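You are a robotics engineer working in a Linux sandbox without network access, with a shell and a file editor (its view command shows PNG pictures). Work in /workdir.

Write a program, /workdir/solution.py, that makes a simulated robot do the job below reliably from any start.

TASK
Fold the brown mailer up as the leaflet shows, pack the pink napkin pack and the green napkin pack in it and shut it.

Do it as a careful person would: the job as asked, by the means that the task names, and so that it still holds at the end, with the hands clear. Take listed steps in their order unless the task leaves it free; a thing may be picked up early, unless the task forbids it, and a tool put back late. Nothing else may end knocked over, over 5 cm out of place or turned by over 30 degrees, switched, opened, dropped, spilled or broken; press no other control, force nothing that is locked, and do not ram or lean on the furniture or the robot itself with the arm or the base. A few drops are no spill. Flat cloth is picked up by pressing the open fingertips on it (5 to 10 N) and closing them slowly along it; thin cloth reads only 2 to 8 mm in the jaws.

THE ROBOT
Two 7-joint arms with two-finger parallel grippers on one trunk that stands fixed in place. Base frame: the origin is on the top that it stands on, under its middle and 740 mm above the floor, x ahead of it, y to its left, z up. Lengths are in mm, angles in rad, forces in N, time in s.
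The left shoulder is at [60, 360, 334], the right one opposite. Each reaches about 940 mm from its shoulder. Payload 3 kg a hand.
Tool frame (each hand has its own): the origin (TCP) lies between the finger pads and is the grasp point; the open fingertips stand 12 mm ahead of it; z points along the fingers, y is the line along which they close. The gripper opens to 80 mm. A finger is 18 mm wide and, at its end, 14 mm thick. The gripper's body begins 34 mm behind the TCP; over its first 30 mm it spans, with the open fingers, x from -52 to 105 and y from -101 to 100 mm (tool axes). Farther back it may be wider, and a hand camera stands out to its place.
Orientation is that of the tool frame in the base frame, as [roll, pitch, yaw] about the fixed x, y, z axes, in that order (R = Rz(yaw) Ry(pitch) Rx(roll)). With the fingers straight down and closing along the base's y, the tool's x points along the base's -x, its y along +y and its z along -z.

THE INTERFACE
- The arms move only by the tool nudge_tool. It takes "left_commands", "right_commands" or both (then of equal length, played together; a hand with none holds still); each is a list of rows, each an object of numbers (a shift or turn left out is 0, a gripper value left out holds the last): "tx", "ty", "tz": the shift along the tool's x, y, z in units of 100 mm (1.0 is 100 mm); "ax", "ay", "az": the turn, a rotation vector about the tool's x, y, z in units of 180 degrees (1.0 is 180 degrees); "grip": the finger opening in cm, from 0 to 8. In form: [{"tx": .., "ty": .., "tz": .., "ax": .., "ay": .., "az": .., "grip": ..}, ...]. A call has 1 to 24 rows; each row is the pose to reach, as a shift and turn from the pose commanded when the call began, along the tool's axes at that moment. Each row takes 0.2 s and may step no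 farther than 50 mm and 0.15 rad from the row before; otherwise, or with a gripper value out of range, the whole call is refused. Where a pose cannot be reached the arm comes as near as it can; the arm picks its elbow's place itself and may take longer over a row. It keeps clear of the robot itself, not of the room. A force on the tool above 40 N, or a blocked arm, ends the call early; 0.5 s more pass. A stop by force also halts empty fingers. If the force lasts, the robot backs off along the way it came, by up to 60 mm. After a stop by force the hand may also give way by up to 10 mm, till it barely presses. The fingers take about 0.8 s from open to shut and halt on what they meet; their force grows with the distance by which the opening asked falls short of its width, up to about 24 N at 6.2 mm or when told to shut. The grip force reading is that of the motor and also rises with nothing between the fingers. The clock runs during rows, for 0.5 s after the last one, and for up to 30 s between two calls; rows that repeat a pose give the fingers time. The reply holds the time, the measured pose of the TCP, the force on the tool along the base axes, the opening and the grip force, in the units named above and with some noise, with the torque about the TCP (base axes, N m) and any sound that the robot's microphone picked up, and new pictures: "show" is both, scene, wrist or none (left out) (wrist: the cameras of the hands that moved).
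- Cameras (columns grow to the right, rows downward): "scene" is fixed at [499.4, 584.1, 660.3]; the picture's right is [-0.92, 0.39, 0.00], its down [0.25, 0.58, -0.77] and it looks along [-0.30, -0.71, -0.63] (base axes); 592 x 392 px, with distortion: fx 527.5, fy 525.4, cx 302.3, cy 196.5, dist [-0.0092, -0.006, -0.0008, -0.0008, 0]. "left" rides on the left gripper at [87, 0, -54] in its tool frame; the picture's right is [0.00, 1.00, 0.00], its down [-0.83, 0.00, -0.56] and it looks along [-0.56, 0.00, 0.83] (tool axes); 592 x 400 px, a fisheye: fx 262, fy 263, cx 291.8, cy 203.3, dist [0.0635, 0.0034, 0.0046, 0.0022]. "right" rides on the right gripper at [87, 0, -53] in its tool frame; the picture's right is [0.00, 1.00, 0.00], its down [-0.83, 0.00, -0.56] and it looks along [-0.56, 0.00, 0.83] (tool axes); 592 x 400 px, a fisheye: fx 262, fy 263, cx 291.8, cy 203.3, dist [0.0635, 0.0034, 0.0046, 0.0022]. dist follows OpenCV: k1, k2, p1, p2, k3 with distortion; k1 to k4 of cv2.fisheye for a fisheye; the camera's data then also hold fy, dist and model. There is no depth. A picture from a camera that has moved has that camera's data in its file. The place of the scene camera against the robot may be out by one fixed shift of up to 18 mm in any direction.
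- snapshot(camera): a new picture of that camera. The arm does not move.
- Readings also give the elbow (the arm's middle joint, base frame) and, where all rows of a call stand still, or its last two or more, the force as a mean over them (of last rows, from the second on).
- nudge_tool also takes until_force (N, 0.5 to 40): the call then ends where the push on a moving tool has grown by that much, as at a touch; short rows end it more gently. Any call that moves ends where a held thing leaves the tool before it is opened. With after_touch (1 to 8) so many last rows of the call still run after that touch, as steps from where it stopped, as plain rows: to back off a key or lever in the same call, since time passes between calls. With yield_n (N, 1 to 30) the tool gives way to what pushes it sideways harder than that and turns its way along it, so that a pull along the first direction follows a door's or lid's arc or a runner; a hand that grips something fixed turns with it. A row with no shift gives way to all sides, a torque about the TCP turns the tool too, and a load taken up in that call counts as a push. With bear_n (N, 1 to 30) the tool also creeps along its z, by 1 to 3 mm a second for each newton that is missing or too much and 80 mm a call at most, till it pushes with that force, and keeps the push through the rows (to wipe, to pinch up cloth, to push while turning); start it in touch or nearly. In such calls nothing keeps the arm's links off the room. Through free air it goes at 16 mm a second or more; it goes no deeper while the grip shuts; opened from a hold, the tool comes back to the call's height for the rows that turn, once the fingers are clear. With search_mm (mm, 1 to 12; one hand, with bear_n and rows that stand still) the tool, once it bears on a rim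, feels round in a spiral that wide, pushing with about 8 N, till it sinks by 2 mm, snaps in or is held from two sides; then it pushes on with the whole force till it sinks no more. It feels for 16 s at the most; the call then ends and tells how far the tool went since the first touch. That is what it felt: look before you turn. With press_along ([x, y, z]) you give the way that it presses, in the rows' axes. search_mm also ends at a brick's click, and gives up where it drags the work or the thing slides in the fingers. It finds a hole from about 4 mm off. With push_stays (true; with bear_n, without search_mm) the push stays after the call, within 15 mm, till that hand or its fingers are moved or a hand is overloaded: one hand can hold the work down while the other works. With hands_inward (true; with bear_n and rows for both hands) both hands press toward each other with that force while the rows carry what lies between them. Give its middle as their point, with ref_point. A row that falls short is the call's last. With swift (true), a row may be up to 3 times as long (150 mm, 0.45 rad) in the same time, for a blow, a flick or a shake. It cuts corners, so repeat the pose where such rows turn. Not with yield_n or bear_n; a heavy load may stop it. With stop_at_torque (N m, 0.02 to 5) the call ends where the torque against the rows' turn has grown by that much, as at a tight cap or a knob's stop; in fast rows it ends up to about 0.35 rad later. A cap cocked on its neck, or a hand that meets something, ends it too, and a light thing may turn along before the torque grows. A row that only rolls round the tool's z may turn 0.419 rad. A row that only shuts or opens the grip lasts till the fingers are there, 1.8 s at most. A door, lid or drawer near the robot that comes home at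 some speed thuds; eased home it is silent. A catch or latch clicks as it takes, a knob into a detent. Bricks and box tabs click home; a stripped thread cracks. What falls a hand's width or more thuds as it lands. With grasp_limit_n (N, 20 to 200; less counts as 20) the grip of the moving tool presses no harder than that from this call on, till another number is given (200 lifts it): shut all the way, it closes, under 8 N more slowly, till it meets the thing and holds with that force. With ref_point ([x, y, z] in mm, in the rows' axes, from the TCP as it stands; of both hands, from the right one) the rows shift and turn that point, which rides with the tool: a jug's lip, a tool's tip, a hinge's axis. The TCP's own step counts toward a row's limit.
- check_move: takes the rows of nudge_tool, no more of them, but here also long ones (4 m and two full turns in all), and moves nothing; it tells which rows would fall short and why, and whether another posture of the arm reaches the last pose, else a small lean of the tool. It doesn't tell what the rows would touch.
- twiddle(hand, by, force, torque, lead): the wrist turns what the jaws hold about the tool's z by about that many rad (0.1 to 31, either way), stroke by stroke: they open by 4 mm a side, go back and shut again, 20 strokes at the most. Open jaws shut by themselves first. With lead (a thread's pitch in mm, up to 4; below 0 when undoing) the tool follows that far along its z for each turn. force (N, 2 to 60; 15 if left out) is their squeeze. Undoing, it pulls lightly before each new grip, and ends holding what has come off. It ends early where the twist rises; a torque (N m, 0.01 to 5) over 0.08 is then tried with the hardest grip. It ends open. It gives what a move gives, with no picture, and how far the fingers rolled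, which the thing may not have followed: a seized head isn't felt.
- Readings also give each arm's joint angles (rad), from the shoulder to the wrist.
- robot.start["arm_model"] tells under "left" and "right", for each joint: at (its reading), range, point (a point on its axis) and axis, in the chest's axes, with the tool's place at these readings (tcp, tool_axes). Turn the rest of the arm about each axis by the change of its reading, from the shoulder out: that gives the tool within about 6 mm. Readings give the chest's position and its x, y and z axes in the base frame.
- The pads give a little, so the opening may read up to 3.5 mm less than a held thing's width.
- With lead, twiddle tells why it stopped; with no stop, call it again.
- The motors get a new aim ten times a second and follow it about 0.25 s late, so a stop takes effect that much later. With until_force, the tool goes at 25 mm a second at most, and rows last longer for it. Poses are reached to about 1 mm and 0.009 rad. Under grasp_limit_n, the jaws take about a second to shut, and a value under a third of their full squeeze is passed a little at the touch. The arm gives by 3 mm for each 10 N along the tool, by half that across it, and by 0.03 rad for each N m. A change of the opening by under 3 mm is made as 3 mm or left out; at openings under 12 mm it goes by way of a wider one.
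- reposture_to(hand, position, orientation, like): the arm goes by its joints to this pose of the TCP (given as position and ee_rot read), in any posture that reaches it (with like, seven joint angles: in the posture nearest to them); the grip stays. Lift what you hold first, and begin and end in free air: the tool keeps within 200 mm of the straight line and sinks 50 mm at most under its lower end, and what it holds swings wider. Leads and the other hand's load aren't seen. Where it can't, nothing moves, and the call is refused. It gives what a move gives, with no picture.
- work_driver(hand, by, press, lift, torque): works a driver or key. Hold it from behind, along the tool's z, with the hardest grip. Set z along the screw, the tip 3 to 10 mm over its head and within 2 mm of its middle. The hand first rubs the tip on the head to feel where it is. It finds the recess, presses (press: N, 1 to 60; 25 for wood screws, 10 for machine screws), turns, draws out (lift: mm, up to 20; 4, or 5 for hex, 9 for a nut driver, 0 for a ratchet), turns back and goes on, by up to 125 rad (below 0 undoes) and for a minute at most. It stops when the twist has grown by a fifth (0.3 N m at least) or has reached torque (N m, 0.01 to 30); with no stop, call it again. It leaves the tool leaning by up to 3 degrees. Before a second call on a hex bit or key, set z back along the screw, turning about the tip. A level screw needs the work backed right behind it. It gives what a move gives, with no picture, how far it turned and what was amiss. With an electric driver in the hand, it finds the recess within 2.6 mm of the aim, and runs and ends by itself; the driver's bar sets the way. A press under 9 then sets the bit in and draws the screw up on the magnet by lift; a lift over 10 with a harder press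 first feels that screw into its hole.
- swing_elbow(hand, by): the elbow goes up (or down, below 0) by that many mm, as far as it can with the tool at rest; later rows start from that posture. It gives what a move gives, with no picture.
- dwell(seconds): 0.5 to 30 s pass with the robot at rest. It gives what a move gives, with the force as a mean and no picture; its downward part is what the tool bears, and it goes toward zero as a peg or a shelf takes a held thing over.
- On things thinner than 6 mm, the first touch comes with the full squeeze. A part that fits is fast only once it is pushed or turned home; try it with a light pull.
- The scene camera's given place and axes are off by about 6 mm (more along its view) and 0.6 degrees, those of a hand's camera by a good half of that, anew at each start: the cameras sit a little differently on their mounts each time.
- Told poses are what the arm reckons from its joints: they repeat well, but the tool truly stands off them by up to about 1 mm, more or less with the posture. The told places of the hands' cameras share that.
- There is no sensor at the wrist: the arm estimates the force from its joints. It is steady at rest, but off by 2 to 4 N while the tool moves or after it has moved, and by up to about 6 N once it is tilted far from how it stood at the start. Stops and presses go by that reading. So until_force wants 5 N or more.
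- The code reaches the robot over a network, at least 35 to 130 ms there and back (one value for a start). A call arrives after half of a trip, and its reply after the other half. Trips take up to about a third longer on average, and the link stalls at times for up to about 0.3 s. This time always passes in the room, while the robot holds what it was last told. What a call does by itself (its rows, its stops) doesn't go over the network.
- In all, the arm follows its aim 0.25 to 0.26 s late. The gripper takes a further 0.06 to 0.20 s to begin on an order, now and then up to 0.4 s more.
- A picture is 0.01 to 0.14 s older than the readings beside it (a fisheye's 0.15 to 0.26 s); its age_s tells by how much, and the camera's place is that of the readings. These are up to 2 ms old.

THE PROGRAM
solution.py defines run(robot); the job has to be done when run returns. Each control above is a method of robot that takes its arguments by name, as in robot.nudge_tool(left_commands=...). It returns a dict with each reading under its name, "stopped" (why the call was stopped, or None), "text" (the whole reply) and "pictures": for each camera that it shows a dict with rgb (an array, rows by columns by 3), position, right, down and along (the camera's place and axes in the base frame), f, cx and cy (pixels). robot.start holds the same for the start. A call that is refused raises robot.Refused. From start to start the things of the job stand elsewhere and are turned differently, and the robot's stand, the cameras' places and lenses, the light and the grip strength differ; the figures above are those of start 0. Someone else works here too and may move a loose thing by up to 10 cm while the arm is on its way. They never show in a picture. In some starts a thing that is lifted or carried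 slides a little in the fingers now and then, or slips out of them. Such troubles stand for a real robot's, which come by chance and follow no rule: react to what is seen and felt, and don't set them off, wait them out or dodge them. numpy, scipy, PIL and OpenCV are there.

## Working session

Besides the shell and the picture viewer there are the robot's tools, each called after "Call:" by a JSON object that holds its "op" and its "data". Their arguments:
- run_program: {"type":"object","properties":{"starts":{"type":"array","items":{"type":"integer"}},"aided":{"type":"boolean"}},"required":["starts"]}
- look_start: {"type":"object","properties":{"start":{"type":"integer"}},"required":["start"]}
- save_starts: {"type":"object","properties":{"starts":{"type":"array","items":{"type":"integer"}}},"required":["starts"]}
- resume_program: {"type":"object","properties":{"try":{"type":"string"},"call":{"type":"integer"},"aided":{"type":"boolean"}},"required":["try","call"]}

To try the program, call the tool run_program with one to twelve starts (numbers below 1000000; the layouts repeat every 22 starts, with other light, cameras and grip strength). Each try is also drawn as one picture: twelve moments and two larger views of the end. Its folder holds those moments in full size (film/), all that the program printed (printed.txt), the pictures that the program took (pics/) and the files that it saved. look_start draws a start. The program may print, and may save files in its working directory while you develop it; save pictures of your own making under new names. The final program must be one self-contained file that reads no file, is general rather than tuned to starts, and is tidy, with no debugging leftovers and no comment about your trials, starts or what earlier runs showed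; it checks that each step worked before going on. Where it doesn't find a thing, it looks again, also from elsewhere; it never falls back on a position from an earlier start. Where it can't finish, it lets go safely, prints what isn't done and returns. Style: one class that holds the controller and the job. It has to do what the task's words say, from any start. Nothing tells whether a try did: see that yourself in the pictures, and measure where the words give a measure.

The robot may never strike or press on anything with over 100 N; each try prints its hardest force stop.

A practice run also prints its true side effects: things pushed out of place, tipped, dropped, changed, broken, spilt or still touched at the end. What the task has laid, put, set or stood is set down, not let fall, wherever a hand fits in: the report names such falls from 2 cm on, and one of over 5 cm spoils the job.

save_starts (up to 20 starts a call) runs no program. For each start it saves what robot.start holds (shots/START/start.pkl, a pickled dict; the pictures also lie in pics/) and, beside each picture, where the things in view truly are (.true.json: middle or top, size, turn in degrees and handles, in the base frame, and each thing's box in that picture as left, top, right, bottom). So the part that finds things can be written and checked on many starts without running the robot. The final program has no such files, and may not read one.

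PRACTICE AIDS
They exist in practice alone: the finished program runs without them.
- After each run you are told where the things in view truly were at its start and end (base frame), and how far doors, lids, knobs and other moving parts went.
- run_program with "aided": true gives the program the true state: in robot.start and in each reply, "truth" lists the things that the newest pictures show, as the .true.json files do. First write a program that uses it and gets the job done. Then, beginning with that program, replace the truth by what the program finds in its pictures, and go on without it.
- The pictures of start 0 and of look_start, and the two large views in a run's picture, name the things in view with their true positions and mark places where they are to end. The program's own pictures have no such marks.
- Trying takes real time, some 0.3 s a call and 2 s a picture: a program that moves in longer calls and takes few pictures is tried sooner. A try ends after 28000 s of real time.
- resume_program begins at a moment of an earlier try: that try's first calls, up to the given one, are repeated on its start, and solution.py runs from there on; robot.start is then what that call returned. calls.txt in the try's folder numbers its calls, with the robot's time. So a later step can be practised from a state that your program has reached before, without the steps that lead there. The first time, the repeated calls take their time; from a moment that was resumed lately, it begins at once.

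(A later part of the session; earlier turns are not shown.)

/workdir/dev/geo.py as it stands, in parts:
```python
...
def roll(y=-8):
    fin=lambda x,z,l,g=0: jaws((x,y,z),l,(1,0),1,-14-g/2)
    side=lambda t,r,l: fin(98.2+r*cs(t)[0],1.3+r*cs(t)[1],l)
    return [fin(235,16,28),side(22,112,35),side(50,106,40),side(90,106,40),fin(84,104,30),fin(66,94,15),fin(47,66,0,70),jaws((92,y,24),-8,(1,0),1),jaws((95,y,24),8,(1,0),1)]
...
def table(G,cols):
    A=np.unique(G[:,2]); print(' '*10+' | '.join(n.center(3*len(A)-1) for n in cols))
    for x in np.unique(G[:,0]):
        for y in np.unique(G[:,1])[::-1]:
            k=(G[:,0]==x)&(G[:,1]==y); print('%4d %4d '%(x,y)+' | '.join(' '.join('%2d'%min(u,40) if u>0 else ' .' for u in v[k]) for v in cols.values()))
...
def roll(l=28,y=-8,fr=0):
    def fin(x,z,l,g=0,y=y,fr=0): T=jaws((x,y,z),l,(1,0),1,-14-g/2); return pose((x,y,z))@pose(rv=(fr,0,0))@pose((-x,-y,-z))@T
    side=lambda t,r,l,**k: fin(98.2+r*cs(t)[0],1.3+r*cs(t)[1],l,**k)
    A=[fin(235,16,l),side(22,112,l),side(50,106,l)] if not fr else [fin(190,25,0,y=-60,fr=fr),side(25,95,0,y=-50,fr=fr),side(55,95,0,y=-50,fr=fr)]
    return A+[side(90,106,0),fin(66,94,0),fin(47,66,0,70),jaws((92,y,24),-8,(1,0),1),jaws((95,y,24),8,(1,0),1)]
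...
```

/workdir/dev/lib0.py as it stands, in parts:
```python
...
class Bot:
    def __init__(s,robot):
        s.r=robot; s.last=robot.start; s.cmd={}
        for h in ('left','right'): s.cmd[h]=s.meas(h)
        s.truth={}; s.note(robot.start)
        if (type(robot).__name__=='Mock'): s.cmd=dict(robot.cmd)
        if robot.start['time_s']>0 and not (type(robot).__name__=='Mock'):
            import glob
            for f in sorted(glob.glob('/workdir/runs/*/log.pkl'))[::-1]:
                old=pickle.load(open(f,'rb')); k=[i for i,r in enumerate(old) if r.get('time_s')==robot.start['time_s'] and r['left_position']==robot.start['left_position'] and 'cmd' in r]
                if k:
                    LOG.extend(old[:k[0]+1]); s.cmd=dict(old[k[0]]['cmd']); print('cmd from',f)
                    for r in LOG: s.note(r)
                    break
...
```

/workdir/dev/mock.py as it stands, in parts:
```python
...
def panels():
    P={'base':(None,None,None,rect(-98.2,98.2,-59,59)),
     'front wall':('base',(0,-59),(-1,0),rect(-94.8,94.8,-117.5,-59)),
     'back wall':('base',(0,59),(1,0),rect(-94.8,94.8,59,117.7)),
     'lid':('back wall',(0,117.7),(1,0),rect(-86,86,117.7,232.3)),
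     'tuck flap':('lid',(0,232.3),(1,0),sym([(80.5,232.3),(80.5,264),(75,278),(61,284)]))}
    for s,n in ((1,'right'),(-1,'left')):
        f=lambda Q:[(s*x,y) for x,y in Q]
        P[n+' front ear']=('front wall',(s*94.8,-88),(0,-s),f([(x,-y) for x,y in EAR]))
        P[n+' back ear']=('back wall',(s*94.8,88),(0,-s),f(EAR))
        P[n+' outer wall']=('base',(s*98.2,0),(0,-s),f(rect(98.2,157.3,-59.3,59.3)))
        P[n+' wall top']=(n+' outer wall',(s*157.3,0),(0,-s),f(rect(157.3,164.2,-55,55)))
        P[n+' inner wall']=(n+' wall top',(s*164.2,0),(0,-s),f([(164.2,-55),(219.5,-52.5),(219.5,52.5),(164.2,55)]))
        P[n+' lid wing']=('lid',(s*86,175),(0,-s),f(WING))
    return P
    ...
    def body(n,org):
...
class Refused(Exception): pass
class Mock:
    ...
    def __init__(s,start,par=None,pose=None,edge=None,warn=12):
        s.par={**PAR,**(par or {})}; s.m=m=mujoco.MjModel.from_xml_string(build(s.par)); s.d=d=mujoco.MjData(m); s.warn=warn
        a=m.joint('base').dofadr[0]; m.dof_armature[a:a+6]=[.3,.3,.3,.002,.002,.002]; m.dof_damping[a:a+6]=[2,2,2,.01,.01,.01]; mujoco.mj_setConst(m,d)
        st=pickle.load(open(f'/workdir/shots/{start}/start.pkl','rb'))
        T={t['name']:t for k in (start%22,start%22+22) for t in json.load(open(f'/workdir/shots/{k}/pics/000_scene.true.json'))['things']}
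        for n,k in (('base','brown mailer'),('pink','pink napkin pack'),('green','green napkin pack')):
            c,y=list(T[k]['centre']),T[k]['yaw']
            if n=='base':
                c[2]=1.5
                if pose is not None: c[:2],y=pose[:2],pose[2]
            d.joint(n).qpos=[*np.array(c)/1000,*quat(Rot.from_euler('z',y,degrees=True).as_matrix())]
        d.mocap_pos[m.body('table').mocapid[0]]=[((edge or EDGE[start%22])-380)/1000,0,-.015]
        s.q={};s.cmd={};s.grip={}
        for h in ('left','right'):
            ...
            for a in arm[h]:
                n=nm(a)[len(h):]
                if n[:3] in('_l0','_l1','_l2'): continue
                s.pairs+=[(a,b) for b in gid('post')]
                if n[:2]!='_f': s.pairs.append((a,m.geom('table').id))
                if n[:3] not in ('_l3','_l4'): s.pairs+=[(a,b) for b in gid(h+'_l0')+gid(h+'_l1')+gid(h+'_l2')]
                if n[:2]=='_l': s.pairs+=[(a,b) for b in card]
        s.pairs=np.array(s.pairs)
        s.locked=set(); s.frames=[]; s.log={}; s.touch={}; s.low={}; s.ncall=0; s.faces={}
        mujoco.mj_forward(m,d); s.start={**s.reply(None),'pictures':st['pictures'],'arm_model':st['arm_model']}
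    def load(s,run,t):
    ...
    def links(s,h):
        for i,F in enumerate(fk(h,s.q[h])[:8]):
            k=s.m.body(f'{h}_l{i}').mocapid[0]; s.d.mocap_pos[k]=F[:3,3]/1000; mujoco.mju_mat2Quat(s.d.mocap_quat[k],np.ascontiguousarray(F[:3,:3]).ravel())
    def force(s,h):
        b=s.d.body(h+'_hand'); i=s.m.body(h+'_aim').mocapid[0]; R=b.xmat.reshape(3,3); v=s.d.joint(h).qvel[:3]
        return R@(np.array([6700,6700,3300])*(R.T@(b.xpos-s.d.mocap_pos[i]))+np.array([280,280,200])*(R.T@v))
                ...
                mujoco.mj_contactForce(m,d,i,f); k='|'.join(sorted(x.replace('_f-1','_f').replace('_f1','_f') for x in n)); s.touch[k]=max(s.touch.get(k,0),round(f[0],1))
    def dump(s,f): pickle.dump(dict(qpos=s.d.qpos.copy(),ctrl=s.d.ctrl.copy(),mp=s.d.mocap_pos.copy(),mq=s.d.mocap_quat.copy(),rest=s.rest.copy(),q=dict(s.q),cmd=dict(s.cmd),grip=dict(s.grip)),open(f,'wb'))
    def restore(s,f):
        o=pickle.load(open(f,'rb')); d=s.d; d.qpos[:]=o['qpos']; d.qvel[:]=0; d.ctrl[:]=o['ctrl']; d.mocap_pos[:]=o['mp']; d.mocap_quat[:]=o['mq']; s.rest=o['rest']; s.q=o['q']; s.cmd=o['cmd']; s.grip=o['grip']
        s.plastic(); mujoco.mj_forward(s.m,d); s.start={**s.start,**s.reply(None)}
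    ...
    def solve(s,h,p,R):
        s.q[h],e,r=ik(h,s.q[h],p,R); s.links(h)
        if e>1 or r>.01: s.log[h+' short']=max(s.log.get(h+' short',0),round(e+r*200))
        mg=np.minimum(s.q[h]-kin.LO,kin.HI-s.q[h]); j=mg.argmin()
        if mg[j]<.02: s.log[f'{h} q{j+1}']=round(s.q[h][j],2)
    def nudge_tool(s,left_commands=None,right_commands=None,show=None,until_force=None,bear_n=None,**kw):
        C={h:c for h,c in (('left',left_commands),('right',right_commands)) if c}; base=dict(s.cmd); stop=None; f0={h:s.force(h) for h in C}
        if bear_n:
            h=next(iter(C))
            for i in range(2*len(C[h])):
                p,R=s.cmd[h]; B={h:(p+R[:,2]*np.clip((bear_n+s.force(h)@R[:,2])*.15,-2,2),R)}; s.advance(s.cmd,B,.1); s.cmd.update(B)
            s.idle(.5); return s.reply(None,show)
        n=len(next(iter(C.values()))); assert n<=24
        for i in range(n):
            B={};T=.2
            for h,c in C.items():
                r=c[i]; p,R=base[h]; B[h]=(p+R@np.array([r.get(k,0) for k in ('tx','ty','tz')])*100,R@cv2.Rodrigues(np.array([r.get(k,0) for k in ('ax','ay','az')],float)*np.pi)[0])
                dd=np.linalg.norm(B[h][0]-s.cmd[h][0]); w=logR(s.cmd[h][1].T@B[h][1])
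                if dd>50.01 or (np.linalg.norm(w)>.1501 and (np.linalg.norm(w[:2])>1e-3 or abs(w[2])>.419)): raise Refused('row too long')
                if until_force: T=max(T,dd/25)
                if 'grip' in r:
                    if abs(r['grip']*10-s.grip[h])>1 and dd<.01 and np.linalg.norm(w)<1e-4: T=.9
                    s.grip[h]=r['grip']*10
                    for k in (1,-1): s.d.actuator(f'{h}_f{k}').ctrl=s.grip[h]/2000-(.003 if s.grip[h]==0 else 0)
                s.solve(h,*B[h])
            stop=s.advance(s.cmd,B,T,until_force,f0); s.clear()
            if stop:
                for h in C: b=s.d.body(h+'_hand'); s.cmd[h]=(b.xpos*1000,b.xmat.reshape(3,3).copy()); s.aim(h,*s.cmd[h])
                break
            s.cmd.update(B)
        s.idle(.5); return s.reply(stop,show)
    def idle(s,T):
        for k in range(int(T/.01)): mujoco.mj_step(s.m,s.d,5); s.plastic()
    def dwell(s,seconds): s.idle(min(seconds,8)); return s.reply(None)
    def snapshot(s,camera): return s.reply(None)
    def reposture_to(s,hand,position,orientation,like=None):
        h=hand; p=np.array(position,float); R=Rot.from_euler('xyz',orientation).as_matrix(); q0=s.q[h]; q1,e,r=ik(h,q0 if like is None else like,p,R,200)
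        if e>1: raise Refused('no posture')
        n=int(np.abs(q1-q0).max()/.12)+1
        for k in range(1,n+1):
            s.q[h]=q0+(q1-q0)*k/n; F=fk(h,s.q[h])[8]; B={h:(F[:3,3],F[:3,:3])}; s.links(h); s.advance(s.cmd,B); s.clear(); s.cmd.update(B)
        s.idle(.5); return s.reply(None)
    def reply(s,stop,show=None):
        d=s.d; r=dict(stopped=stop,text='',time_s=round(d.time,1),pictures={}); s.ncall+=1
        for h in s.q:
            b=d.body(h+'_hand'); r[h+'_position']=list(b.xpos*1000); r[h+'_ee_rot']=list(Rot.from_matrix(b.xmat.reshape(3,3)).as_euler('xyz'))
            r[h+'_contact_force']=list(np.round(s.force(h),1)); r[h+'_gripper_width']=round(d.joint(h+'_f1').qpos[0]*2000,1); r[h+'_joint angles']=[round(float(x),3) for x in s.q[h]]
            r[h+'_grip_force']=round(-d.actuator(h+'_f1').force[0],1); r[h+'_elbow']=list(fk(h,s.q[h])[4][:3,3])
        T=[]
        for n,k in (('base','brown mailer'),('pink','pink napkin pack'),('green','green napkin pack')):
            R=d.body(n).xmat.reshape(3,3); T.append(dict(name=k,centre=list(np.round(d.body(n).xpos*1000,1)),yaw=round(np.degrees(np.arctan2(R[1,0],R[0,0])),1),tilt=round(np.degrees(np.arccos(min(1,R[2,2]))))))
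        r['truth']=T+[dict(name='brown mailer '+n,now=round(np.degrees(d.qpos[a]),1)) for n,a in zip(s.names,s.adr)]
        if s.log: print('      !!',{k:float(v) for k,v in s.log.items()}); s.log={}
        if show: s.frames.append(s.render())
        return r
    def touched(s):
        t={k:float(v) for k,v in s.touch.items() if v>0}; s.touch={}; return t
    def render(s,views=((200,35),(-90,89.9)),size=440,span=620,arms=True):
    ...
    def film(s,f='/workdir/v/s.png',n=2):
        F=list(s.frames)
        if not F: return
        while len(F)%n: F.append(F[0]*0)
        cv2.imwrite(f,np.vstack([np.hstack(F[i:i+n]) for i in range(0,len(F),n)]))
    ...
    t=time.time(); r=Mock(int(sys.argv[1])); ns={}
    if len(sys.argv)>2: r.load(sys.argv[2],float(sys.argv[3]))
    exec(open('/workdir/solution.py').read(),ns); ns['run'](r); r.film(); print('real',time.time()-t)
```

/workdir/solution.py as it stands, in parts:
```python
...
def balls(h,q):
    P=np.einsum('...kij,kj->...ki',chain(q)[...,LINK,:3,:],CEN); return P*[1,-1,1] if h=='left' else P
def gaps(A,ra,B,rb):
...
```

```bash
mkdir -p /workdir/dev/parts; cd /workdir/dev/parts; cat > 1_head.py <<'E'
"""Fold a roll-end mailer, pack two napkin packs in it and shut it, with two arms.

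Lengths are in mm, joint angles in rad and all other angles in degrees. Poses are 4 x 4
matrices. The mailer's frame lies under the middle of its base, y towards the lid, z up.
A stroke is a list of legs, and a leg is a list of (tool pose, finger opening).
"""
import itertools

import cv2
import numpy as np
from scipy.optimize import least_squares
from scipy.spatial.transform import Rotation

HANDS = ("left", "right")
OTHER = {"left": "right", "right": "left"}
SIDES = {"left": -1, "right": 1}
UP = np.array([0.0, 0.0, 1.0])
EYE = np.eye(4)
FLIP_X = np.diag([-1.0, 1, 1, 1])
FLIP_Y = np.diag([1.0, -1, 1, 1])


def unit(vector):
    vector = np.asarray(vector, float)
    return vector / np.linalg.norm(vector, axis=-1, keepdims=True)


def cos_sin(angle):
    return np.cos(np.radians(angle)), np.sin(np.radians(angle))


def pose(point=(0, 0, 0), turn=(0, 0, 0)):
    """The pose with this origin and rotation vector."""
    result = np.eye(4)
    result[:3, :3] = cv2.Rodrigues(np.radians(np.array(turn, float)))[0]
    result[:3, 3] = point
    return result


def about(point, turn):
    """A turn about an axis through a point."""
    return pose(point, turn) @ pose(np.negative(point))


def lying(place):
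    """Poses on the table for places (..., 3) given as x, y and yaw."""
    place = np.asarray(place, float)
    cos, sin = cos_sin(place[..., 2])
    result = np.tile(EYE, place.shape[:-1] + (1, 1))
    result[..., 0, 0] = result[..., 1, 1] = cos
    result[..., 1, 0], result[..., 0, 1] = sin, -sin
    result[..., :2, 3] = place[..., :2]
    return result


def carry(frame, points):
    """Points (n, 3) of one or more frames, in the frames' parent."""
    return points @ frame[..., :3, :3].swapaxes(-1, -2) + frame[..., None, :3, 3]


def grid(*axes):
    return np.array(list(itertools.product(*axes)), float)


def wrap(angle):
    return (angle + 180) % 360 - 180


def tool(tip, along, camera):
    """The tool pose with the middle of the fingertips at tip."""
    along = unit(along)
    camera = unit(camera - along * (along @ camera))
    result = np.eye(4)
    result[:3] = np.column_stack([camera, np.cross(along, camera), along, tip - 12 * along])
    return result


def jaws(point, lean, toward, camera, across=0):
    """A hand that closes along toward and leans that way; point lies across from its tips' middle."""
    toward = np.array([*toward, 0.0])
    cos, sin = cos_sin(lean)
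    tip = np.asarray(point) - across * (cos * toward - sin * UP)
    return tool(tip, -sin * toward - cos * UP, camera * np.cross(toward, UP))


def tipped(point, lean, toward):
    """A hand that has its camera on the side toward and leans that way."""
    toward = np.array([*toward, 0.0])
    cos, sin = cos_sin(lean)
    return tool(np.asarray(point, float), -sin * toward - cos * UP, toward)


def shifted(leg, x=0, y=0, z=0, gap=None):
    """A leg of one pose: the last pose of leg, shifted."""
    return [(pose((x, y, z)) @ leg[-1][0], leg[-1][1] if gap is None else gap)]


def mirrored(stroke, side):
    """A stroke written for the mailer's right side, on the given side."""
    return [[(FLIP_X @ aim @ FLIP_Y if side < 0 else aim, gap) for aim, gap in leg] for leg in stroke]


def distance(first, second):
    """The shift and the turn between two poses."""
    cos = (np.trace(first[:3, :3].T @ second[:3, :3]) - 1) / 2
    return np.linalg.norm(second[:3, 3] - first[:3, 3]), np.degrees(np.arccos(np.clip(cos, -1, 1)))


def between(first, second, step, turn):
    """Evenly spaced poses after first, up to second."""
    count = int(max(1, np.ceil(np.max(np.divide(distance(first, second), (step, turn))))))
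    swing = Rotation.from_matrix(first[:3, :3].T @ second[:3, :3]).as_rotvec(degrees=True)
    shift = second[:3, 3] - first[:3, 3]
    return [pose(shift * share) @ first @ pose(turn=swing * share)
            for share in np.arange(1, count + 1) / count]


# The right arm (the left one is its mirror image): joints, and balls that stand for its links.
SHOULDER = np.array([60.0, -360.0, 0.0])
LOWEST = np.array([-2.862, -1.728, -2.862, 0.105, -2.862, -0.576, -3.648])
HIGHEST = np.array([2.862, 1.728, 2.862, 3.037, 2.862, 3.124, 2.077])
JOINT_SIGN = np.array([1.0, 1, 1, -1, 1, -1, 1])
JOINT_ZERO = np.array([0, 0, 0, 0, 0, np.pi, np.pi / 4])
LINKS = [pose(turn=(twist, 0, 0)) @ pose((length, 0, offset)) for length, twist, offset in (
    (0, 0, 334), (0, -90, 0), (0, 90, 316), (82.5, 90, 0), (-82.5, -90, 384), (0, 90, 0), (88, 90, 0))]
FLANGE = pose((0, 0, 207.2), (0, 0, 135))
BALLS = np.array([  # link, x, y, z, radius
    (0, 0, 0, 30, 80), (0, 0, 0, 110, 62), (0, -90, 0, 20, 85),
    (1, 0, 0, -150, 57), (1, 0, -40, -75, 62), (1, 0, -75, 0, 66),
    (2, 0, 0, 0, 60), (2, 0, 0, 75, 66), (2, 0, -75, 40, 62), (2, 0, -170, 0, 57),
    (3, 0, 0, -90, 57), (3, 41, 30, -45, 62), (3, 82, 60, 0, 64),
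    (4, 0, 0, 60, 64), (4, -41, 55, 30, 62), (4, -82, 115, 0, 57),
    (5, 0, 10, -215, 57), (5, 0, 45, -165, 44), (5, 0, 76, -120, 35), (5, 0, 95, -70, 38),
    (5, 0, 70, 0, 54), (5, 0, 97, -5, 50),
    (6, 0, 0, 5, 57), (6, 44, 15, 0, 54), (6, 88, -15, 0, 50), (6, 88, 45, 0, 51),
    (7, 0, 0, 78, 49), (7, 55, 55, 84, 24),
    (8, 0, 0, -70, 38), (8, 0, 36, -70, 38), (8, 0, -36, -70, 38), (8, 0, 70, -58, 34),
    (8, 0, -70, -58, 34), (8, 0, 72, -80, 34), (8, 0, -72, -80, 34), (8, -40, 0, -70, 26),
    (8, 94, 0, -70, 21), (8, 62, 0, -84, 15), (8, 0, 30, -12, 26), (8, 0, -30, -12, 26)], float)
BALL_LINK, BALL_RADIUS = BALLS[:, 0].astype(int), BALLS[:, 4]
BALL_CENTRE = np.column_stack([BALLS[:, 1:4], np.ones(len(BALLS))])
ROOT, OUTER, WRIST, HAND = BALL_LINK <= 2, BALL_LINK >= 3, BALL_LINK >= 5, BALL_LINK == 8
SWIVELS = (0, -0.35, 0.35, -0.7, 0.7, -1.1, 1.1)
HOME = tipped((170, -750, 320), 0, (-1, 0))
AMPLE = 22  # a clearance that needs no bettering

# Obstacles are boxes: frame, lowest corner, highest corner.
POST = [(EYE, (-44, -44, 0), (44, 44, 80)), (EYE, (-100, -32, 75), (55, 32, 110)),
        (EYE, (-20, -20, 0), (20, 20, 1000))]
ARM_FEET = [(EYE, (-95, y - 90, 0), (135, y + 90, 300)) for y in (-360, 360)]

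# The mailer's blank: for each panel its parent, a point and the axis of its crease, and its outline.
CARD = 3.0
PANELS = {
    "base": (None, None, None, [(-98.2, -59), (98.2, -59), (98.2, 59), (-98.2, 59)]),
    "front wall": ("base", (0, -59), (-1, 0), [(-94.8, -117.5), (94.8, -117.5), (94.8, -59), (-94.8, -59)]),
    "back wall": ("base", (0, 59), (1, 0), [(-94.8, 59), (94.8, 59), (94.8, 117.7), (-94.8, 117.7)]),
    "lid": ("back wall", (0, 117.7), (1, 0), [(-86, 117.7), (86, 117.7), (86, 232.3), (-86, 232.3)]),
    "tuck": ("lid", (0, 232.3), (1, 0), [(80.5, 232.3), (80.5, 264), (75, 278), (61, 284),
                                         (-61, 284), (-75, 278), (-80.5, 264), (-80.5, 232.3)])}
EAR = [(94.8, 61.5), (145, 61.5), (148, 64.5), (148, 98), (124, 112), (94.8, 114)]
SIDE_PANELS = {
    "front ear": ("front wall", [(x, -y) for x, y in EAR]),
    "back ear": ("back wall", EAR),
    "outer wall": ("base", [(98.2, -59.3), (157.3, -59.3), (157.3, 59.3), (98.2, 59.3)]),
    "wall top": ("{} outer wall", [(157.3, -55), (164.2, -55), (164.2, 55), (157.3, 55)]),
    "inner wall": ("{} wall top", [(164.2, -55), (219.5, -52.5), (219.5, 52.5), (164.2, 55)]),
    "wing": ("lid", [(86, 121), (98, 125), (113, 136), (126, 152), (134.5, 168), (134.5, 206), (86, 224)])}
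PANELS.update({
    f"{side} {name}": (parent.format(side), (sign * outline[0][0], 0), (0, -sign),
                       [(sign * x, y) for x, y in outline])
    for side, sign in SIDES.items() for name, (parent, outline) in SIDE_PANELS.items()})
SET = 0.595  # the share of its widest fold that a crease keeps
PACK = np.array([105.0, 52.0, 16.0])
COLOURS = ("pink", "green")


class Setback(Exception):
    """A step did not go as it should."""


class MailerJob:
    """The controller and the job."""

    def __init__(self, robot):
        self.robot = robot
        self.reading = dict(robot.start)
        self.aim = {hand: self.measured(hand) for hand in HANDS}
        self.place = None
        self.angles = dict.fromkeys(PANELS, 0.0)
        self.packs = {}
        self.table = None
        self.furniture = []

E
cat > 2_arm.py <<'E'
    # ---------------------------------------------------------------- the arms' model

    @staticmethod
    def link_frames(joints):
        """The frames of the right arm's links and tool for postures (..., 7)."""
        angle = joints * JOINT_SIGN + JOINT_ZERO
        frames = np.empty(joints.shape[:-1] + (9, 4, 4))
        frames[..., 0, :, :] = pose(SHOULDER)
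        for index, link in enumerate(LINKS):
            parent = frames[..., index, :, :]
            frame = (parent.reshape(-1, 4) @ link).reshape(parent.shape)
            cos, sin = np.cos(angle[..., index, None]), np.sin(angle[..., index, None])
            frames[..., index + 1, :, 0] = frame[..., 0] * cos + frame[..., 1] * sin
            frames[..., index + 1, :, 1] = frame[..., 1] * cos - frame[..., 0] * sin
            frames[..., index + 1, :, 2:] = frame[..., 2:]
        frames[..., 8, :, :] = frames[..., 7, :, :] @ FLANGE
        return frames

    @staticmethod
    def as_right(hand, frame):
        return FLIP_Y @ frame @ FLIP_Y if hand == "left" else frame

    def follow(self, hand, joints, goal, rounds=3, free=np.ones(7)):
        """The postures that the arm takes on its way to goal, and by how much they miss it."""
        goal = self.as_right(hand, goal)
        for done in range(rounds + 1):
            frames = self.link_frames(joints)
            tcp = frames[..., 8, :, :]
            shift = goal[..., :3, 3] - tcp[..., :3, 3]
            if done == rounds:
                askew = np.abs(tcp[..., :3, :3] - goal[..., :3, :3]).max((-1, -2))
                return joints, np.linalg.norm(shift, axis=-1) + 100 * askew
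            turn = np.cross(tcp[..., :3, :3], goal[..., :3, :3], axis=-2).sum(-1) / 2
            axes = frames[..., 1:8, :3, 2] * (JOINT_SIGN * free)[:, None]
            arms = tcp[..., None, :3, 3] - frames[..., 1:8, :3, 3]
            effect = np.concatenate([np.cross(axes, arms) / 1000, axes], -1)
            wanted = np.concatenate([shift / 1000, turn], -1)[..., None]
            step = (effect @ np.linalg.solve(effect.swapaxes(-1, -2) @ effect + 3e-5 * np.eye(6), wanted))[..., 0]
            joints = joints + step / np.maximum(1, 2 * np.abs(step).max(-1, keepdims=True))

    def posture(self, hand, goal, swivel):
        """Elbow-up postures for goal, with the upper arm rolled by swivel."""
        own = self.as_right(hand, goal)
        wrist = own[..., :3, 3] - 207 * own[..., :3, 2] - SHOULDER
        reach = np.hypot(wrist[..., 0], wrist[..., 1])
        joints = np.zeros(np.broadcast(reach, swivel).shape + (7,))
        joints[..., 1] = np.clip((reach - 480) / 350, -0.7, 1.2)
        joints[..., 0] = np.arctan2(wrist[..., 1], wrist[..., 0]) - 0.9 * np.asarray(swivel)
        joints[..., 2] = swivel
        joints[..., 3] = np.clip(3.7 - reach / 340, 0.8, 2.8)
        joints[..., 5] = np.pi - joints[..., 1] - joints[..., 3]
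        axes = self.link_frames(joints)[..., 8, :3, :3].swapaxes(-1, -2) @ own[..., :3, :3]
        joints[..., 6] = np.arctan2(axes[..., 1, 0] - axes[..., 0, 1], axes[..., 0, 0] + axes[..., 1, 1])
        joints, _ = self.follow(hand, joints, goal, 9, np.arange(7) != 2)
        middle = (LOWEST[6] + HIGHEST[6]) / 2
        joints[..., 6] = middle + np.radians(wrap(np.degrees(joints[..., 6] - middle)))
        return joints

    def joints(self, hand):
        return np.array(self.reading[f"{hand}_joint angles"], float)

    def balls(self, hand, joints):
        frames = self.link_frames(joints)[..., BALL_LINK, :3, :]
        return np.einsum("...kij,kj->...ki", frames, BALL_CENTRE) * (1, -SIDES[hand] * -1, 1)

    @staticmethod
    def ball_gaps(first, second, first_radius=BALL_RADIUS, second_radius=BALL_RADIUS):
        squares = ((first ** 2).sum(-1)[..., None] + (second ** 2).sum(-1)[..., None, :]
                   - 2 * first @ second.swapaxes(-1, -2))
        return np.sqrt(np.maximum(squares, 0)) - first_radius[:, None] - second_radius

    @staticmethod
    def box_gap(points, radius, boxes):
        """The least distance of balls (..., n, 3) from the boxes; below 0 inside."""
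        least = np.full(points.shape[:-2], 999.0)
        for frame, low, high in boxes:
            local = (points - frame[..., None, :3, 3]) @ frame[..., :3, :3]
            out = np.maximum(np.subtract(low, local), local - high)
            gap = np.linalg.norm(np.maximum(out, 0), axis=-1) + np.minimum(out.max(-1), 0) - radius
            least = np.minimum(least, gap.min(-1, initial=999))
        return least

    def clearance(self, joints, balls):
        """How far postures keep from their joints' ends, themselves, the table and the furniture."""
        arm = OUTER & ~HAND
        own = self.ball_gaps(balls[..., WRIST, :], balls[..., ROOT, :], BALL_RADIUS[WRIST], BALL_RADIUS[ROOT])
        return np.min([400 * np.minimum(joints - LOWEST, HIGHEST - joints).min(-1), own.min((-1, -2)),
                       (balls[..., arm, 2] - BALL_RADIUS[arm]).min(-1),
                       self.box_gap(balls[..., OUTER, :], BALL_RADIUS[OUTER], POST + self.furniture)], 0)

    def apart(self, first, second):
        """The distance between the arms; a stroke itself keeps the two hands apart."""
        return (self.ball_gaps(first, second) + 60 * np.outer(HAND, HAND)).min((-1, -2))

    # ---------------------------------------------------------------- the mailer's model

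    @staticmethod
    def panel_frames(angles):
        """For each panel, what takes it from the flat blank to its place in the mailer's frame."""
        frames = {None: EYE}
        for name, (parent, point, axis, _) in PANELS.items():
            fold = about((*point, CARD / 2), np.array([*axis, 0]) * angles[name]) if parent else EYE
            frames[name] = frames[parent] @ fold
        return frames

    def outlines(self, angles, step=30):
        """Points round each panel, in the mailer's frame."""
        frames, points = self.panel_frames(angles), {}
        for name, (*_, outline) in PANELS.items():
            corners = np.array([(x, y, CARD / 2) for x, y in outline])
            points[name] = carry(frames[name], np.vstack([
                np.linspace(start, end, int(np.linalg.norm(end - start) / step) + 1, endpoint=False)
                for start, end in zip(corners, np.roll(corners, -1, 0))]))
        return points

    def card_boxes(self, frame, shrink=0):
        """Boxes round the panels that stand up."""
        return [(frame, points.min(0) + shrink, points.max(0) - shrink)
                for points in self.outlines(self.angles).values() if points[:, 2].max() > 20]

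    def pack_boxes(self, but=None):
        return [(lying(place), PACK * (-0.5, -0.5, 0), PACK * (0.5, 0.5, 1))
                for colour, place in self.packs.items() if colour != but]

    def on_table(self, points):
        """How far points (..., 2 or 3) lie inside the table's edges."""
        return (self.table[:, 2] - points[..., :2] @ self.table[:, :2].T).min(-1)

    def room(self, places):
        """How much room the mailer has at these places, and how safely it lies on the table."""
        frames = lying(places)
        points = np.vstack(list(self.outlines(self.angles).values()))
        weight = carry(frames, points.mean(0)[None])[..., 0, :]
        standing = carry(frames, points[points[:, 2] > 8])
        return np.min([self.on_table(weight) - 10, self.on_table(frames[..., :3, 3]) - 10,
                       self.box_gap(carry(frames, points), 0, self.furniture),
                       self.box_gap(standing, 0, POST + ARM_FEET)], 0)

    # ---------------------------------------------------------------- planning

    @staticmethod
    def landmarks(stroke):
        """Enough poses along a stroke to plan it by."""
        aims = [aim for leg in stroke for aim, _ in leg]
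        fine = [aims[0]] + [aim for pair in zip(aims, aims[1:]) for aim in between(*pair, 25, 7)]
        kept = [fine[0]]
        for aim in fine:
            if np.max(np.divide(distance(kept[-1], aim), (45, 13))) > 1 or aim is fine[-1]:
                kept.append(aim)
        return np.array(kept)

    def sweep(self, hand, paths, frames, joints=None):
        """Clearance, first posture and balls for tool paths (n, k, 4, 4), for each swivel."""
        if joints is None:
            joints = self.posture(hand, paths[:, None, 0], SWIVELS)
        first, swept, least = joints, [], 999
        arm = OUTER & ~HAND
        for index in range(paths.shape[1]):
            joints, miss = self.follow(hand, joints, paths[:, None, index])
            balls = self.balls(hand, joints)
            card = self.card_boxes_near(frames[:, None, min(index, frames.shape[1] - 1)])
            least = np.minimum(least, np.min([
                self.clearance(joints, balls), np.where(miss > 3, -miss, 999),
                self.box_gap(balls[..., arm, :], BALL_RADIUS[arm], card) + 12], 0))
            swept.append(balls)
        return least, first, np.stack(swept, 2)

    def card_boxes_near(self, frame):
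        key = tuple(self.angles.values())
        if getattr(self, "boxes_for", None) != key:
            self.boxes_for, self.boxes = key, self.card_boxes(EYE)
        return [(frame, low, high) for _, low, high in self.boxes]

    def options(self, hand, frames, ways):
        """Sweeps of all ways to make a stroke, as (clearance, way, first posture, balls)."""
        found = []
        for way in ways:
            least, first, swept = self.sweep(hand, frames[:, None] @ self.landmarks(way), frames[:, None])
            found += [(least[:, index], way, first[:, index], swept[:, index]) for index in range(len(SWIVELS))]
        return found

    def plan(self, frames, task):
        """The clearance that a task leaves at each frame, and the best choices at the first one.

        A task is the working hand, the ways to make each of its strokes, and the ways in which
        the other hand may hold the mailer meanwhile (none: it rests).
        """
        hand, strokes, holds = task
        work = [self.options(hand, frames, ways) for ways in strokes]
        resting = self.balls(OTHER[hand], self.home_posture())
        holders = self.options(OTHER[hand], frames, holds) or [
            (np.full(len(frames), 999.0), None, [None], np.tile(resting, (len(frames), 1, 1, 1)))]
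        best, chosen = np.full(len(frames), -999.0), None
        for least, hold, hold_posture, hold_balls in holders:
            least, choice = np.minimum(least, 2 * AMPLE), [(hold, hold_posture[0])]
            for options in work:
                top, pick = np.full(len(frames), -999.0), None
                for own, way, posture, balls in options:
                    value = np.minimum(own, least)
                    live = value > np.maximum(top, best)
                    if live.any():
                        gap = self.apart(balls[live][:, :, None], hold_balls[live][:, None, -3:]).min((1, 2))
                        value[live] = np.minimum(value[live], gap)
                        if live[0] and value[0] > top[0]:
                            pick = (way, posture[0])
                        top[live] = np.maximum(top[live], value[live])
                least = np.minimum(least, top)
                choice.append(pick)
            if least[0] > best[0]:
                chosen = choice
            best = np.maximum(best, least)
        return best, chosen

    def home_posture(self):
        return self.posture("right", HOME, 0)

E
cat > 3_move.py <<'E'
    # ---------------------------------------------------------------- moving

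    def call(self, control, **arguments):
        reply = getattr(self.robot, control)(**arguments)
        self.reading.update(reply)
        return reply

    def measured(self, hand):
        turn = Rotation.from_euler("xyz", self.reading[f"{hand}_ee_rot"]).as_rotvec(degrees=True)
        return pose(self.reading[f"{hand}_position"], turn)

    def opening(self, hand):
        return self.reading[f"{hand}_gripper_width"]

    def wait(self, seconds):
        self.call("dwell", seconds=seconds)

    def move(self, hand, leg, step=40, turn=8, frame=None, **options):
        """Take the tool along a leg (of the mailer's frame, unless told), by such steps a row."""
        frame = lying(self.place) if frame is None else frame
        rows = [(self.aim[hand], None)]
        for aim, gap in leg:
            rows += [(part, gap) for part in between(rows[-1][0], frame @ aim, step, turn)]
        heard = ""
        for start in range(1, len(rows), 24):
            commands = [self.row(hand, *row) for row in rows[start:start + 24]]
            reply = self.call("nudge_tool", **{f"{hand}_commands": commands}, **options)
            heard += str(reply.get("heard") or "")
            self.aim[hand] = rows[start:start + 24][-1][0]
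            if reply["stopped"] or "bear_n" in options:
                self.aim[hand] = self.measured(hand)
            if reply["stopped"]:
                raise Setback(f"the {hand} hand was stopped: {reply['stopped']}")
        return heard

    def row(self, hand, aim, gap):
        change = np.linalg.inv(self.aim[hand]) @ aim
        turn = Rotation.from_matrix(change[:3, :3]).as_rotvec() / np.pi
        row = dict(zip(("tx", "ty", "tz", "ax", "ay", "az"), map(float, [*change[:3, 3] / 100, *turn])))
        return row if gap is None else {**row, "grip": float(gap) / 10}

    def grip(self, hand, gap, **options):
        return self.move(hand, [(self.aim[hand], gap)], frame=EYE, **options)

    def press(self, hand, force, rows=6):
        """Push along the fingers, and keep on pushing until this hand moves again."""
        self.move(hand, [(self.aim[hand], None)] * rows, frame=EYE, bear_n=force, push_stays=True)

    def route(self, hand, goal):
        """Postures that lead from the present one to goal, clear of everything."""
        start = self.joints(hand)
        ends = self.as_right(hand, self.link_frames(np.array([start, goal]))[:, 8])
        lifted = [self.follow(hand, joints, pose((out, 0, up)) @ end, 6)[0]
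                  for joints, end in zip((start, goal), ends) for out, up in grid((0, 80), (80, 160))]
        aloft = np.array([tipped((x, -SIDES[hand] * y, 340), 0, (-1, 0))
                          for x, y in grid((330, 480), (0, 250, 500))])
        high = np.vstack([self.posture(hand, aloft, 0), self.home_posture()])
        rolled = [np.append(joints[:6], roll) for joints in high for roll in (start[6], goal[6])]
        nodes = np.array([start, goal, *lifted, *rolled])
        boxes = self.pack_boxes() + ([] if self.place is None else self.card_boxes(lying(self.place)))
        other = self.balls(OTHER[hand], self.joints(OTHER[hand]))
        share = np.linspace(0, 1, 17)[:, None]

        def least_gap(first, second):
            joints = first + share * (second - first)
            balls = self.balls(hand, joints)
            gaps = np.array([self.clearance(joints, balls), self.ball_gaps(balls, other).min((-1, -2)),
                             self.box_gap(balls[:, OUTER], BALL_RADIUS[OUTER], boxes),
                             (balls[:, HAND, 2] - BALL_RADIUS[HAND]).min(-1) - 10])
            return gaps

        allowed = np.minimum(least_gap(start, goal)[:, [0, -1]].min(1) - 2, AMPLE)[:, None]
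        ways = [[0, *via, 1] for count in range(3) for via in itertools.permutations(range(2, len(nodes)), count)]
        ways.sort(key=lambda way: (np.abs(np.diff(nodes[way], axis=0)).max(1) + 0.8).sum())
        slack = {}
        for way in ways:
            for pair in zip(way, way[1:]):
                if pair not in slack:
                    slack[pair] = (least_gap(*nodes[list(pair)]) - allowed).min()
                if slack[pair] < 0:
                    break
            else:
                return nodes[way[1:]]
        raise Setback(f"the {hand} arm finds no free way")

    def take_posture(self, hand, joints, like=None):
        aim = self.as_right(hand, self.link_frames(joints)[8])
        reply = self.call("reposture_to", hand=hand, position=aim[:3, 3].tolist(),
                          orientation=Rotation.from_matrix(aim[:3, :3]).as_euler("xyz").tolist(),
                          like=(joints if like is None else like).tolist())
        self.aim[hand] = self.measured(hand) if reply["stopped"] else aim
        if reply["stopped"]:
            raise Setback(f"the {hand} arm was stopped: {reply['stopped']}")

    def travel(self, hand, goal):
        """Go through free air to a posture."""
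        if np.abs(goal - self.joints(hand)).max() < 0.03:
            return
        for joints in self.route(hand, goal):
            self.take_posture(hand, joints)
        error = self.joints(hand) - goal
        if np.abs(error).max() > 0.06:
            self.take_posture(hand, goal, goal - error)

    def rest(self, *hands):
        for hand in hands:
            self.travel(hand, self.home_posture())

E
cat > 5_strokes.py <<'E'
    # ---------------------------------------------------------------- strokes

    @staticmethod
    def front_strokes(x, camera):
        """Pinch the front wall up a little; then take it between the fingers and fold it over."""
        def hand(y, z, lean, across, gap):
            return jaws((x, y, z), lean, (0, 1), camera, across), gap

        def at_wall(angle, lean, gap, radius=33):
            """The outer finger's tip lies on the wall's outside."""
            cos, sin = cos_sin(angle)
            return hand(-59 - radius * cos - 1.5 * sin, 1.5 + radius * sin - 1.5 * cos, lean, -max(gap, 3) / 2, gap)

        touch = [hand(-26.5, 4.5, 0, 54, 80)]
        pinch = [hand(-26.5, 3, 0, 52, 72)]
        lift = [hand(-26.5, 3, lean, 14 + gap / 2, gap - 4) for lean, gap in ((8, 76), (16, 76), (24, 73), (32, 73))]
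        loose = [hand(-26.5, 8, 32, 54, 80)]
        first = [shifted(touch, z=70), shifted(touch, z=6), touch, pinch, lift, loose + shifted(loose, y=-5, z=70)]
        under = [hand(-104, 10, -32, -20, 40)]
        seize = [at_wall(40, -32, 28, 40), at_wall(52, -32, 14), at_wall(58, -32, 0)]
        swing = [at_wall(angle, angle - 90, 0) for angle in range(66, 123, 8)]
        over = [at_wall(angle, 32, 16) for angle in (124, 130, 135, 139)]
        back = [at_wall(angle, lean, gap) for angle, lean, gap in ((122, 30, 16), (105, 15, 16), (90, 0, 16), (76, 0, 30))]
        second = [shifted(under, y=-22, z=70), shifted(under, y=-22) + under, seize, swing, over,
                  back + shifted(back, z=65)]
        return first, second

    @staticmethod
    def wall_hold(x, lean, camera=-1):
        """Take the front wall from above."""
        hold = [(tipped((x, -59, 25), lean, (camera, 0)), 0)]
        return [shifted(hold, y=-4, z=70, gap=36), shifted(hold, y=-4, gap=36), hold]

    def back_hold(self, wall_x, base_x):
        """Tip the blank up by its front wall; then hold its base down."""
        above, down, hold = self.wall_hold(wall_x, 0)
        tilt = [(about((0, -59, 0), (9, 0, 0)) @ pose((0, 0, 1)) @ hold[0][0], 0)]
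        base = [(tipped((base_x, -8, 4.5), 0, (0, -1)), 80)]
        return [above, down, hold, tilt, hold, down + above + shifted(base, z=90) + shifted(base, z=6), base]

    @staticmethod
    def back_stroke(x, camera):
        """Get under the tuck, and swing it, the lid and the back wall up and over."""
        def at_edge(angle, lean, gap, radius=224):
            """The tuck's edge lies on the outer pad."""
            cos, sin = cos_sin(angle)
            edge = jaws((x, 59 + radius * cos, 1.5 + radius * sin), lean, (0, 1), camera, gap / 2)
            return edge @ pose((0, 0, 17)), gap

        under = [at_edge(5.5, 35, 70, 225)]
        lift = [at_edge(angle, 35, gap) for angle, gap in ((12, 70), (20, 70), (28, 60), (36, 45), (44, 30), (52, 16))]
        seize = [at_edge(52, 35, 0)]
        upright = [at_edge(angle, 87 - angle, 0) for angle in (60, 68, 76, 84, 90)]
        over = [at_edge(angle, (90 - angle) * 0.85, 0, 223) for angle in range(97, 147, 7)]
        back = over[-2::-1] + [at_edge(84, 5, 0)]
        return [shifted(under, y=30, z=60), shifted(under, y=30) + under, lift, seize + upright, over, back,
                shifted(back, gap=50), shifted(back, z=55, gap=50)]

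    def side_hold(self, x, lean):
        """Hold the front wall at its far end, and tip the near side flap up."""
        above, down, hold = self.wall_hold(x, lean)
        tilt = [(about((-100, 0, 0), (0, -6.5, 0)) @ hold[0][0], 0)]
        return [above, down, hold, tilt, hold]

    @staticmethod
    def front_ear_stroke():
        def behind(angle):
            cos, sin = cos_sin(angle)
            off = 1.5 + 14 * abs(sin) + 8.75 * abs(cos)
            return tipped((94.8 + 36 * cos + off * sin, -59 + 36 * sin - off * cos, 32), 0, (0, -1)), 0

        start, back = [behind(-22)], [behind(angle) for angle in (130, 110, 90, 62)]
        return [shifted(start, z=55), start, [behind(angle) for angle in range(0, 151, 15)], back + shifted(back, z=55)]

    @staticmethod
    def swing_stroke(hinge, height, gap):
        """Fold a flap at the side of the lid or the back wall forward, turning the hand with it."""
        def behind(angle, radius=39):
            cos, sin = cos_sin(angle)
            turned_cos, turned_sin = cos_sin(np.clip(angle, 0, 90))
            out, back = np.array([turned_cos, -turned_sin, 0]), np.array([turned_sin, turned_cos, 0])
            touch = np.array([hinge + radius * cos + 1.5 * sin, 62 - radius * sin + 1.5 * cos, height])
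            corner = 8 * np.clip((angle - 90) / 15, 0, 1)
            return tipped(touch + (14 + gap / 2) * back + corner * out, np.interp(angle, (60, 90), (27, 17)), out[:2]), gap

        start, back = [behind(-25)], [behind(angle) for angle in (125, 105, 85, 62)]
        return [shifted(start, x=25, z=45), start, [behind(angle) for angle in range(0, 151, 15)],
                back + shifted(back, x=20, y=-20, z=50)]

    @staticmethod
    def roll_stroke(y=-8):
        """Raise the side flap, fold it over the ears and pinch its tabs into their slots."""
        def finger(x, z, lean, gap=0):
            """The outer corner of the leading finger."""
            return jaws((x, y, z), lean, (1, 0), 1, -14 - gap / 2), gap

        def flap(angle, lean):
            cos, sin = cos_sin(angle)
            radius = max(116 - angle / 5, 106)
            return finger(98.2 + radius * cos, 1.3 + radius * sin, lean)

        def over(angle, radius, lean, gap):
            cos, sin = cos_sin(angle)
            return finger(95 + radius * cos + 1.5 * sin, 63 + radius * sin - 1.5 * cos, lean, gap)

        def pinch(gap, lean, ask):
            return jaws((99.9 + 18 * max(0, -cos_sin(lean)[1]), y, 24), lean, (1, 0), 1, gap / 2), ask

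        under = [finger(214, 16, 28)]
        lift = [flap(angle, lean) for angle, lean in ((10, 29), (16, 30), (22, 30), (30, 30), (40, 30), (50, 28),
                                                      (60, 24), (70, 18), (80, 12), (90, 6))]
        fold = [over(*step) for step in ((105, 42, 0, 0), (120, 42, 0, 0), (135, 42, 0, 0), (150, 48, 0, 20),
                                         (165, 48, 0, 45), (178, 48, 0, 70))]
        down = [(jaws((x, y, z), 0, (1, 0), 1), gap) for x, z, gap in ((92, 45, 70), (92, 32, 70), (94.7, 26, 50))]
        squeeze = [pinch(*step) for step in ((30, -8, 30), (23, -8, 23), (20, 0, 17), (16, 5, 12), (12, 8, 6),
                                             (10, 4, 0), (9.5, 0, 0))]
        loose = shifted(squeeze, gap=50)
        return [shifted(under, x=25, z=60), shifted(under, x=25) + under, lift, fold, down, squeeze, loose,
                shifted(loose, z=70)]

E
cat > 6_job.py <<'E'
    # ---------------------------------------------------------------- placing the mailer

    def stations(self, tasks):
        """Places and tasks, best first: roomy for the arms, and near to where the mailer lies."""
        places = np.vstack([self.place, grid(range(160, 520, 35), range(-400, 401, 50), range(-180, 180, 15))])
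        way = np.hypot(*(places - self.place)[:, :2].T) + np.abs(wrap(places[:, 2] - self.place[2]))
        cost = way / 100 + 5 * (way > 0)
        found = []
        for task in tasks:
            bound = np.minimum(self.room(places) + 10, AMPLE)
            bound[0] = AMPLE
            hand, strokes, holds = task
            for arm, ways in [(OTHER[hand], holds)] * bool(holds) + [(hand, ways) for ways in strokes]:
                live = bound > 0
                ends = [[[way[index][-1] for index in (0, len(way) // 2)]] for way in ways]
                firsts = [self.sweep(arm, lying(places[live])[:, None] @ end[0][0][0], lying(places[live])[:, None])[0]
                          for end in ends]
                bound[live] = np.minimum(bound[live], np.max(firsts, (0, 2)))
            order = np.argsort(cost - bound)
            order = order[bound[order] > 0]
            for start in range(0, len(order), 48):
                chunk = order[start:start + 48]
                if len(found) > 2 and bound[chunk[0]] - cost[chunk[0]] < found[2][0] + 2:
                    break
                value = np.minimum(self.plan(lying(places[chunk]), task)[0], bound[chunk])
                found += [(gap - cost[index], places[index], task) for gap, index in zip(value, chunk) if gap > 0]
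                found.sort(key=lambda entry: -entry[0])
        return [entry[1:] for entry in found]

    def haul_plan(self, goal):
        """The best way to slide the mailer to goal by its front wall."""
        share = np.linspace(0, 1, 17)[:, None]
        routes = []
        turn = wrap(goal[2] - self.place[2])
        for swing in {turn, turn - 360 * np.sign(turn) * (abs(turn) > 110)}:
            straight = self.place + share * np.append(goal[:2] - self.place[:2], swing)
            routes += [straight + np.sin(np.pi * share) ** 0.7 * (*bow, 0)
                       for bow in grid((0, -50, 50, 110, 170), (0, -90, 90, -180, 180))]
        routes = np.array(routes)
        room = self.room(routes)
        room = (room - np.minimum(room[:, [0, -1]].min(1, keepdims=True) - 15, 0)).min(1) + 5
        length = np.linalg.norm(np.diff(routes, axis=1), axis=-1).sum(1)
        keep = np.argsort(length / 60 - np.minimum(room, AMPLE))[:16]
        frames, best = lying(routes[keep]), (-999,)
        for hand, x, camera in itertools.product(HANDS, (-55, 55), (-1, 1)):
            stroke = self.wall_hold(x, 0, camera)
            above, hold = stroke[0][0][0], stroke[-1][0][0]
            paths = np.concatenate([frames[:, :1] @ above, frames @ hold, frames[:, -1:] @ above], 1)
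            least, first, swept = self.sweep(hand, paths, frames[:, [0, *range(len(share)), -1]])
            least = np.minimum(least, self.apart(swept, self.balls(OTHER[hand], self.home_posture())).min(-1))
            gap = np.minimum(np.minimum(least, room[keep, None]), AMPLE)
            score = gap - length[keep, None] / 60 - np.abs(SWIVELS)
            route, swivel = np.unravel_index(score.argmax(), score.shape)
            if gap[route, swivel] > 0 and score[route, swivel] > best[0]:
                best = (score[route, swivel], hand, stroke, first[route, swivel], routes[keep[route]])
        return best[1:]

    def take_wall(self, hand, stroke, joints):
        above, down, hold = stroke[:3]
        self.travel(hand, joints)
        self.move(hand, above + down, step=25)
        self.move(hand, hold, step=2)
        self.grip(hand, 0)
        if not 0.2 < self.opening(hand) < 7:
            raise Setback("the front wall is not between the fingers")

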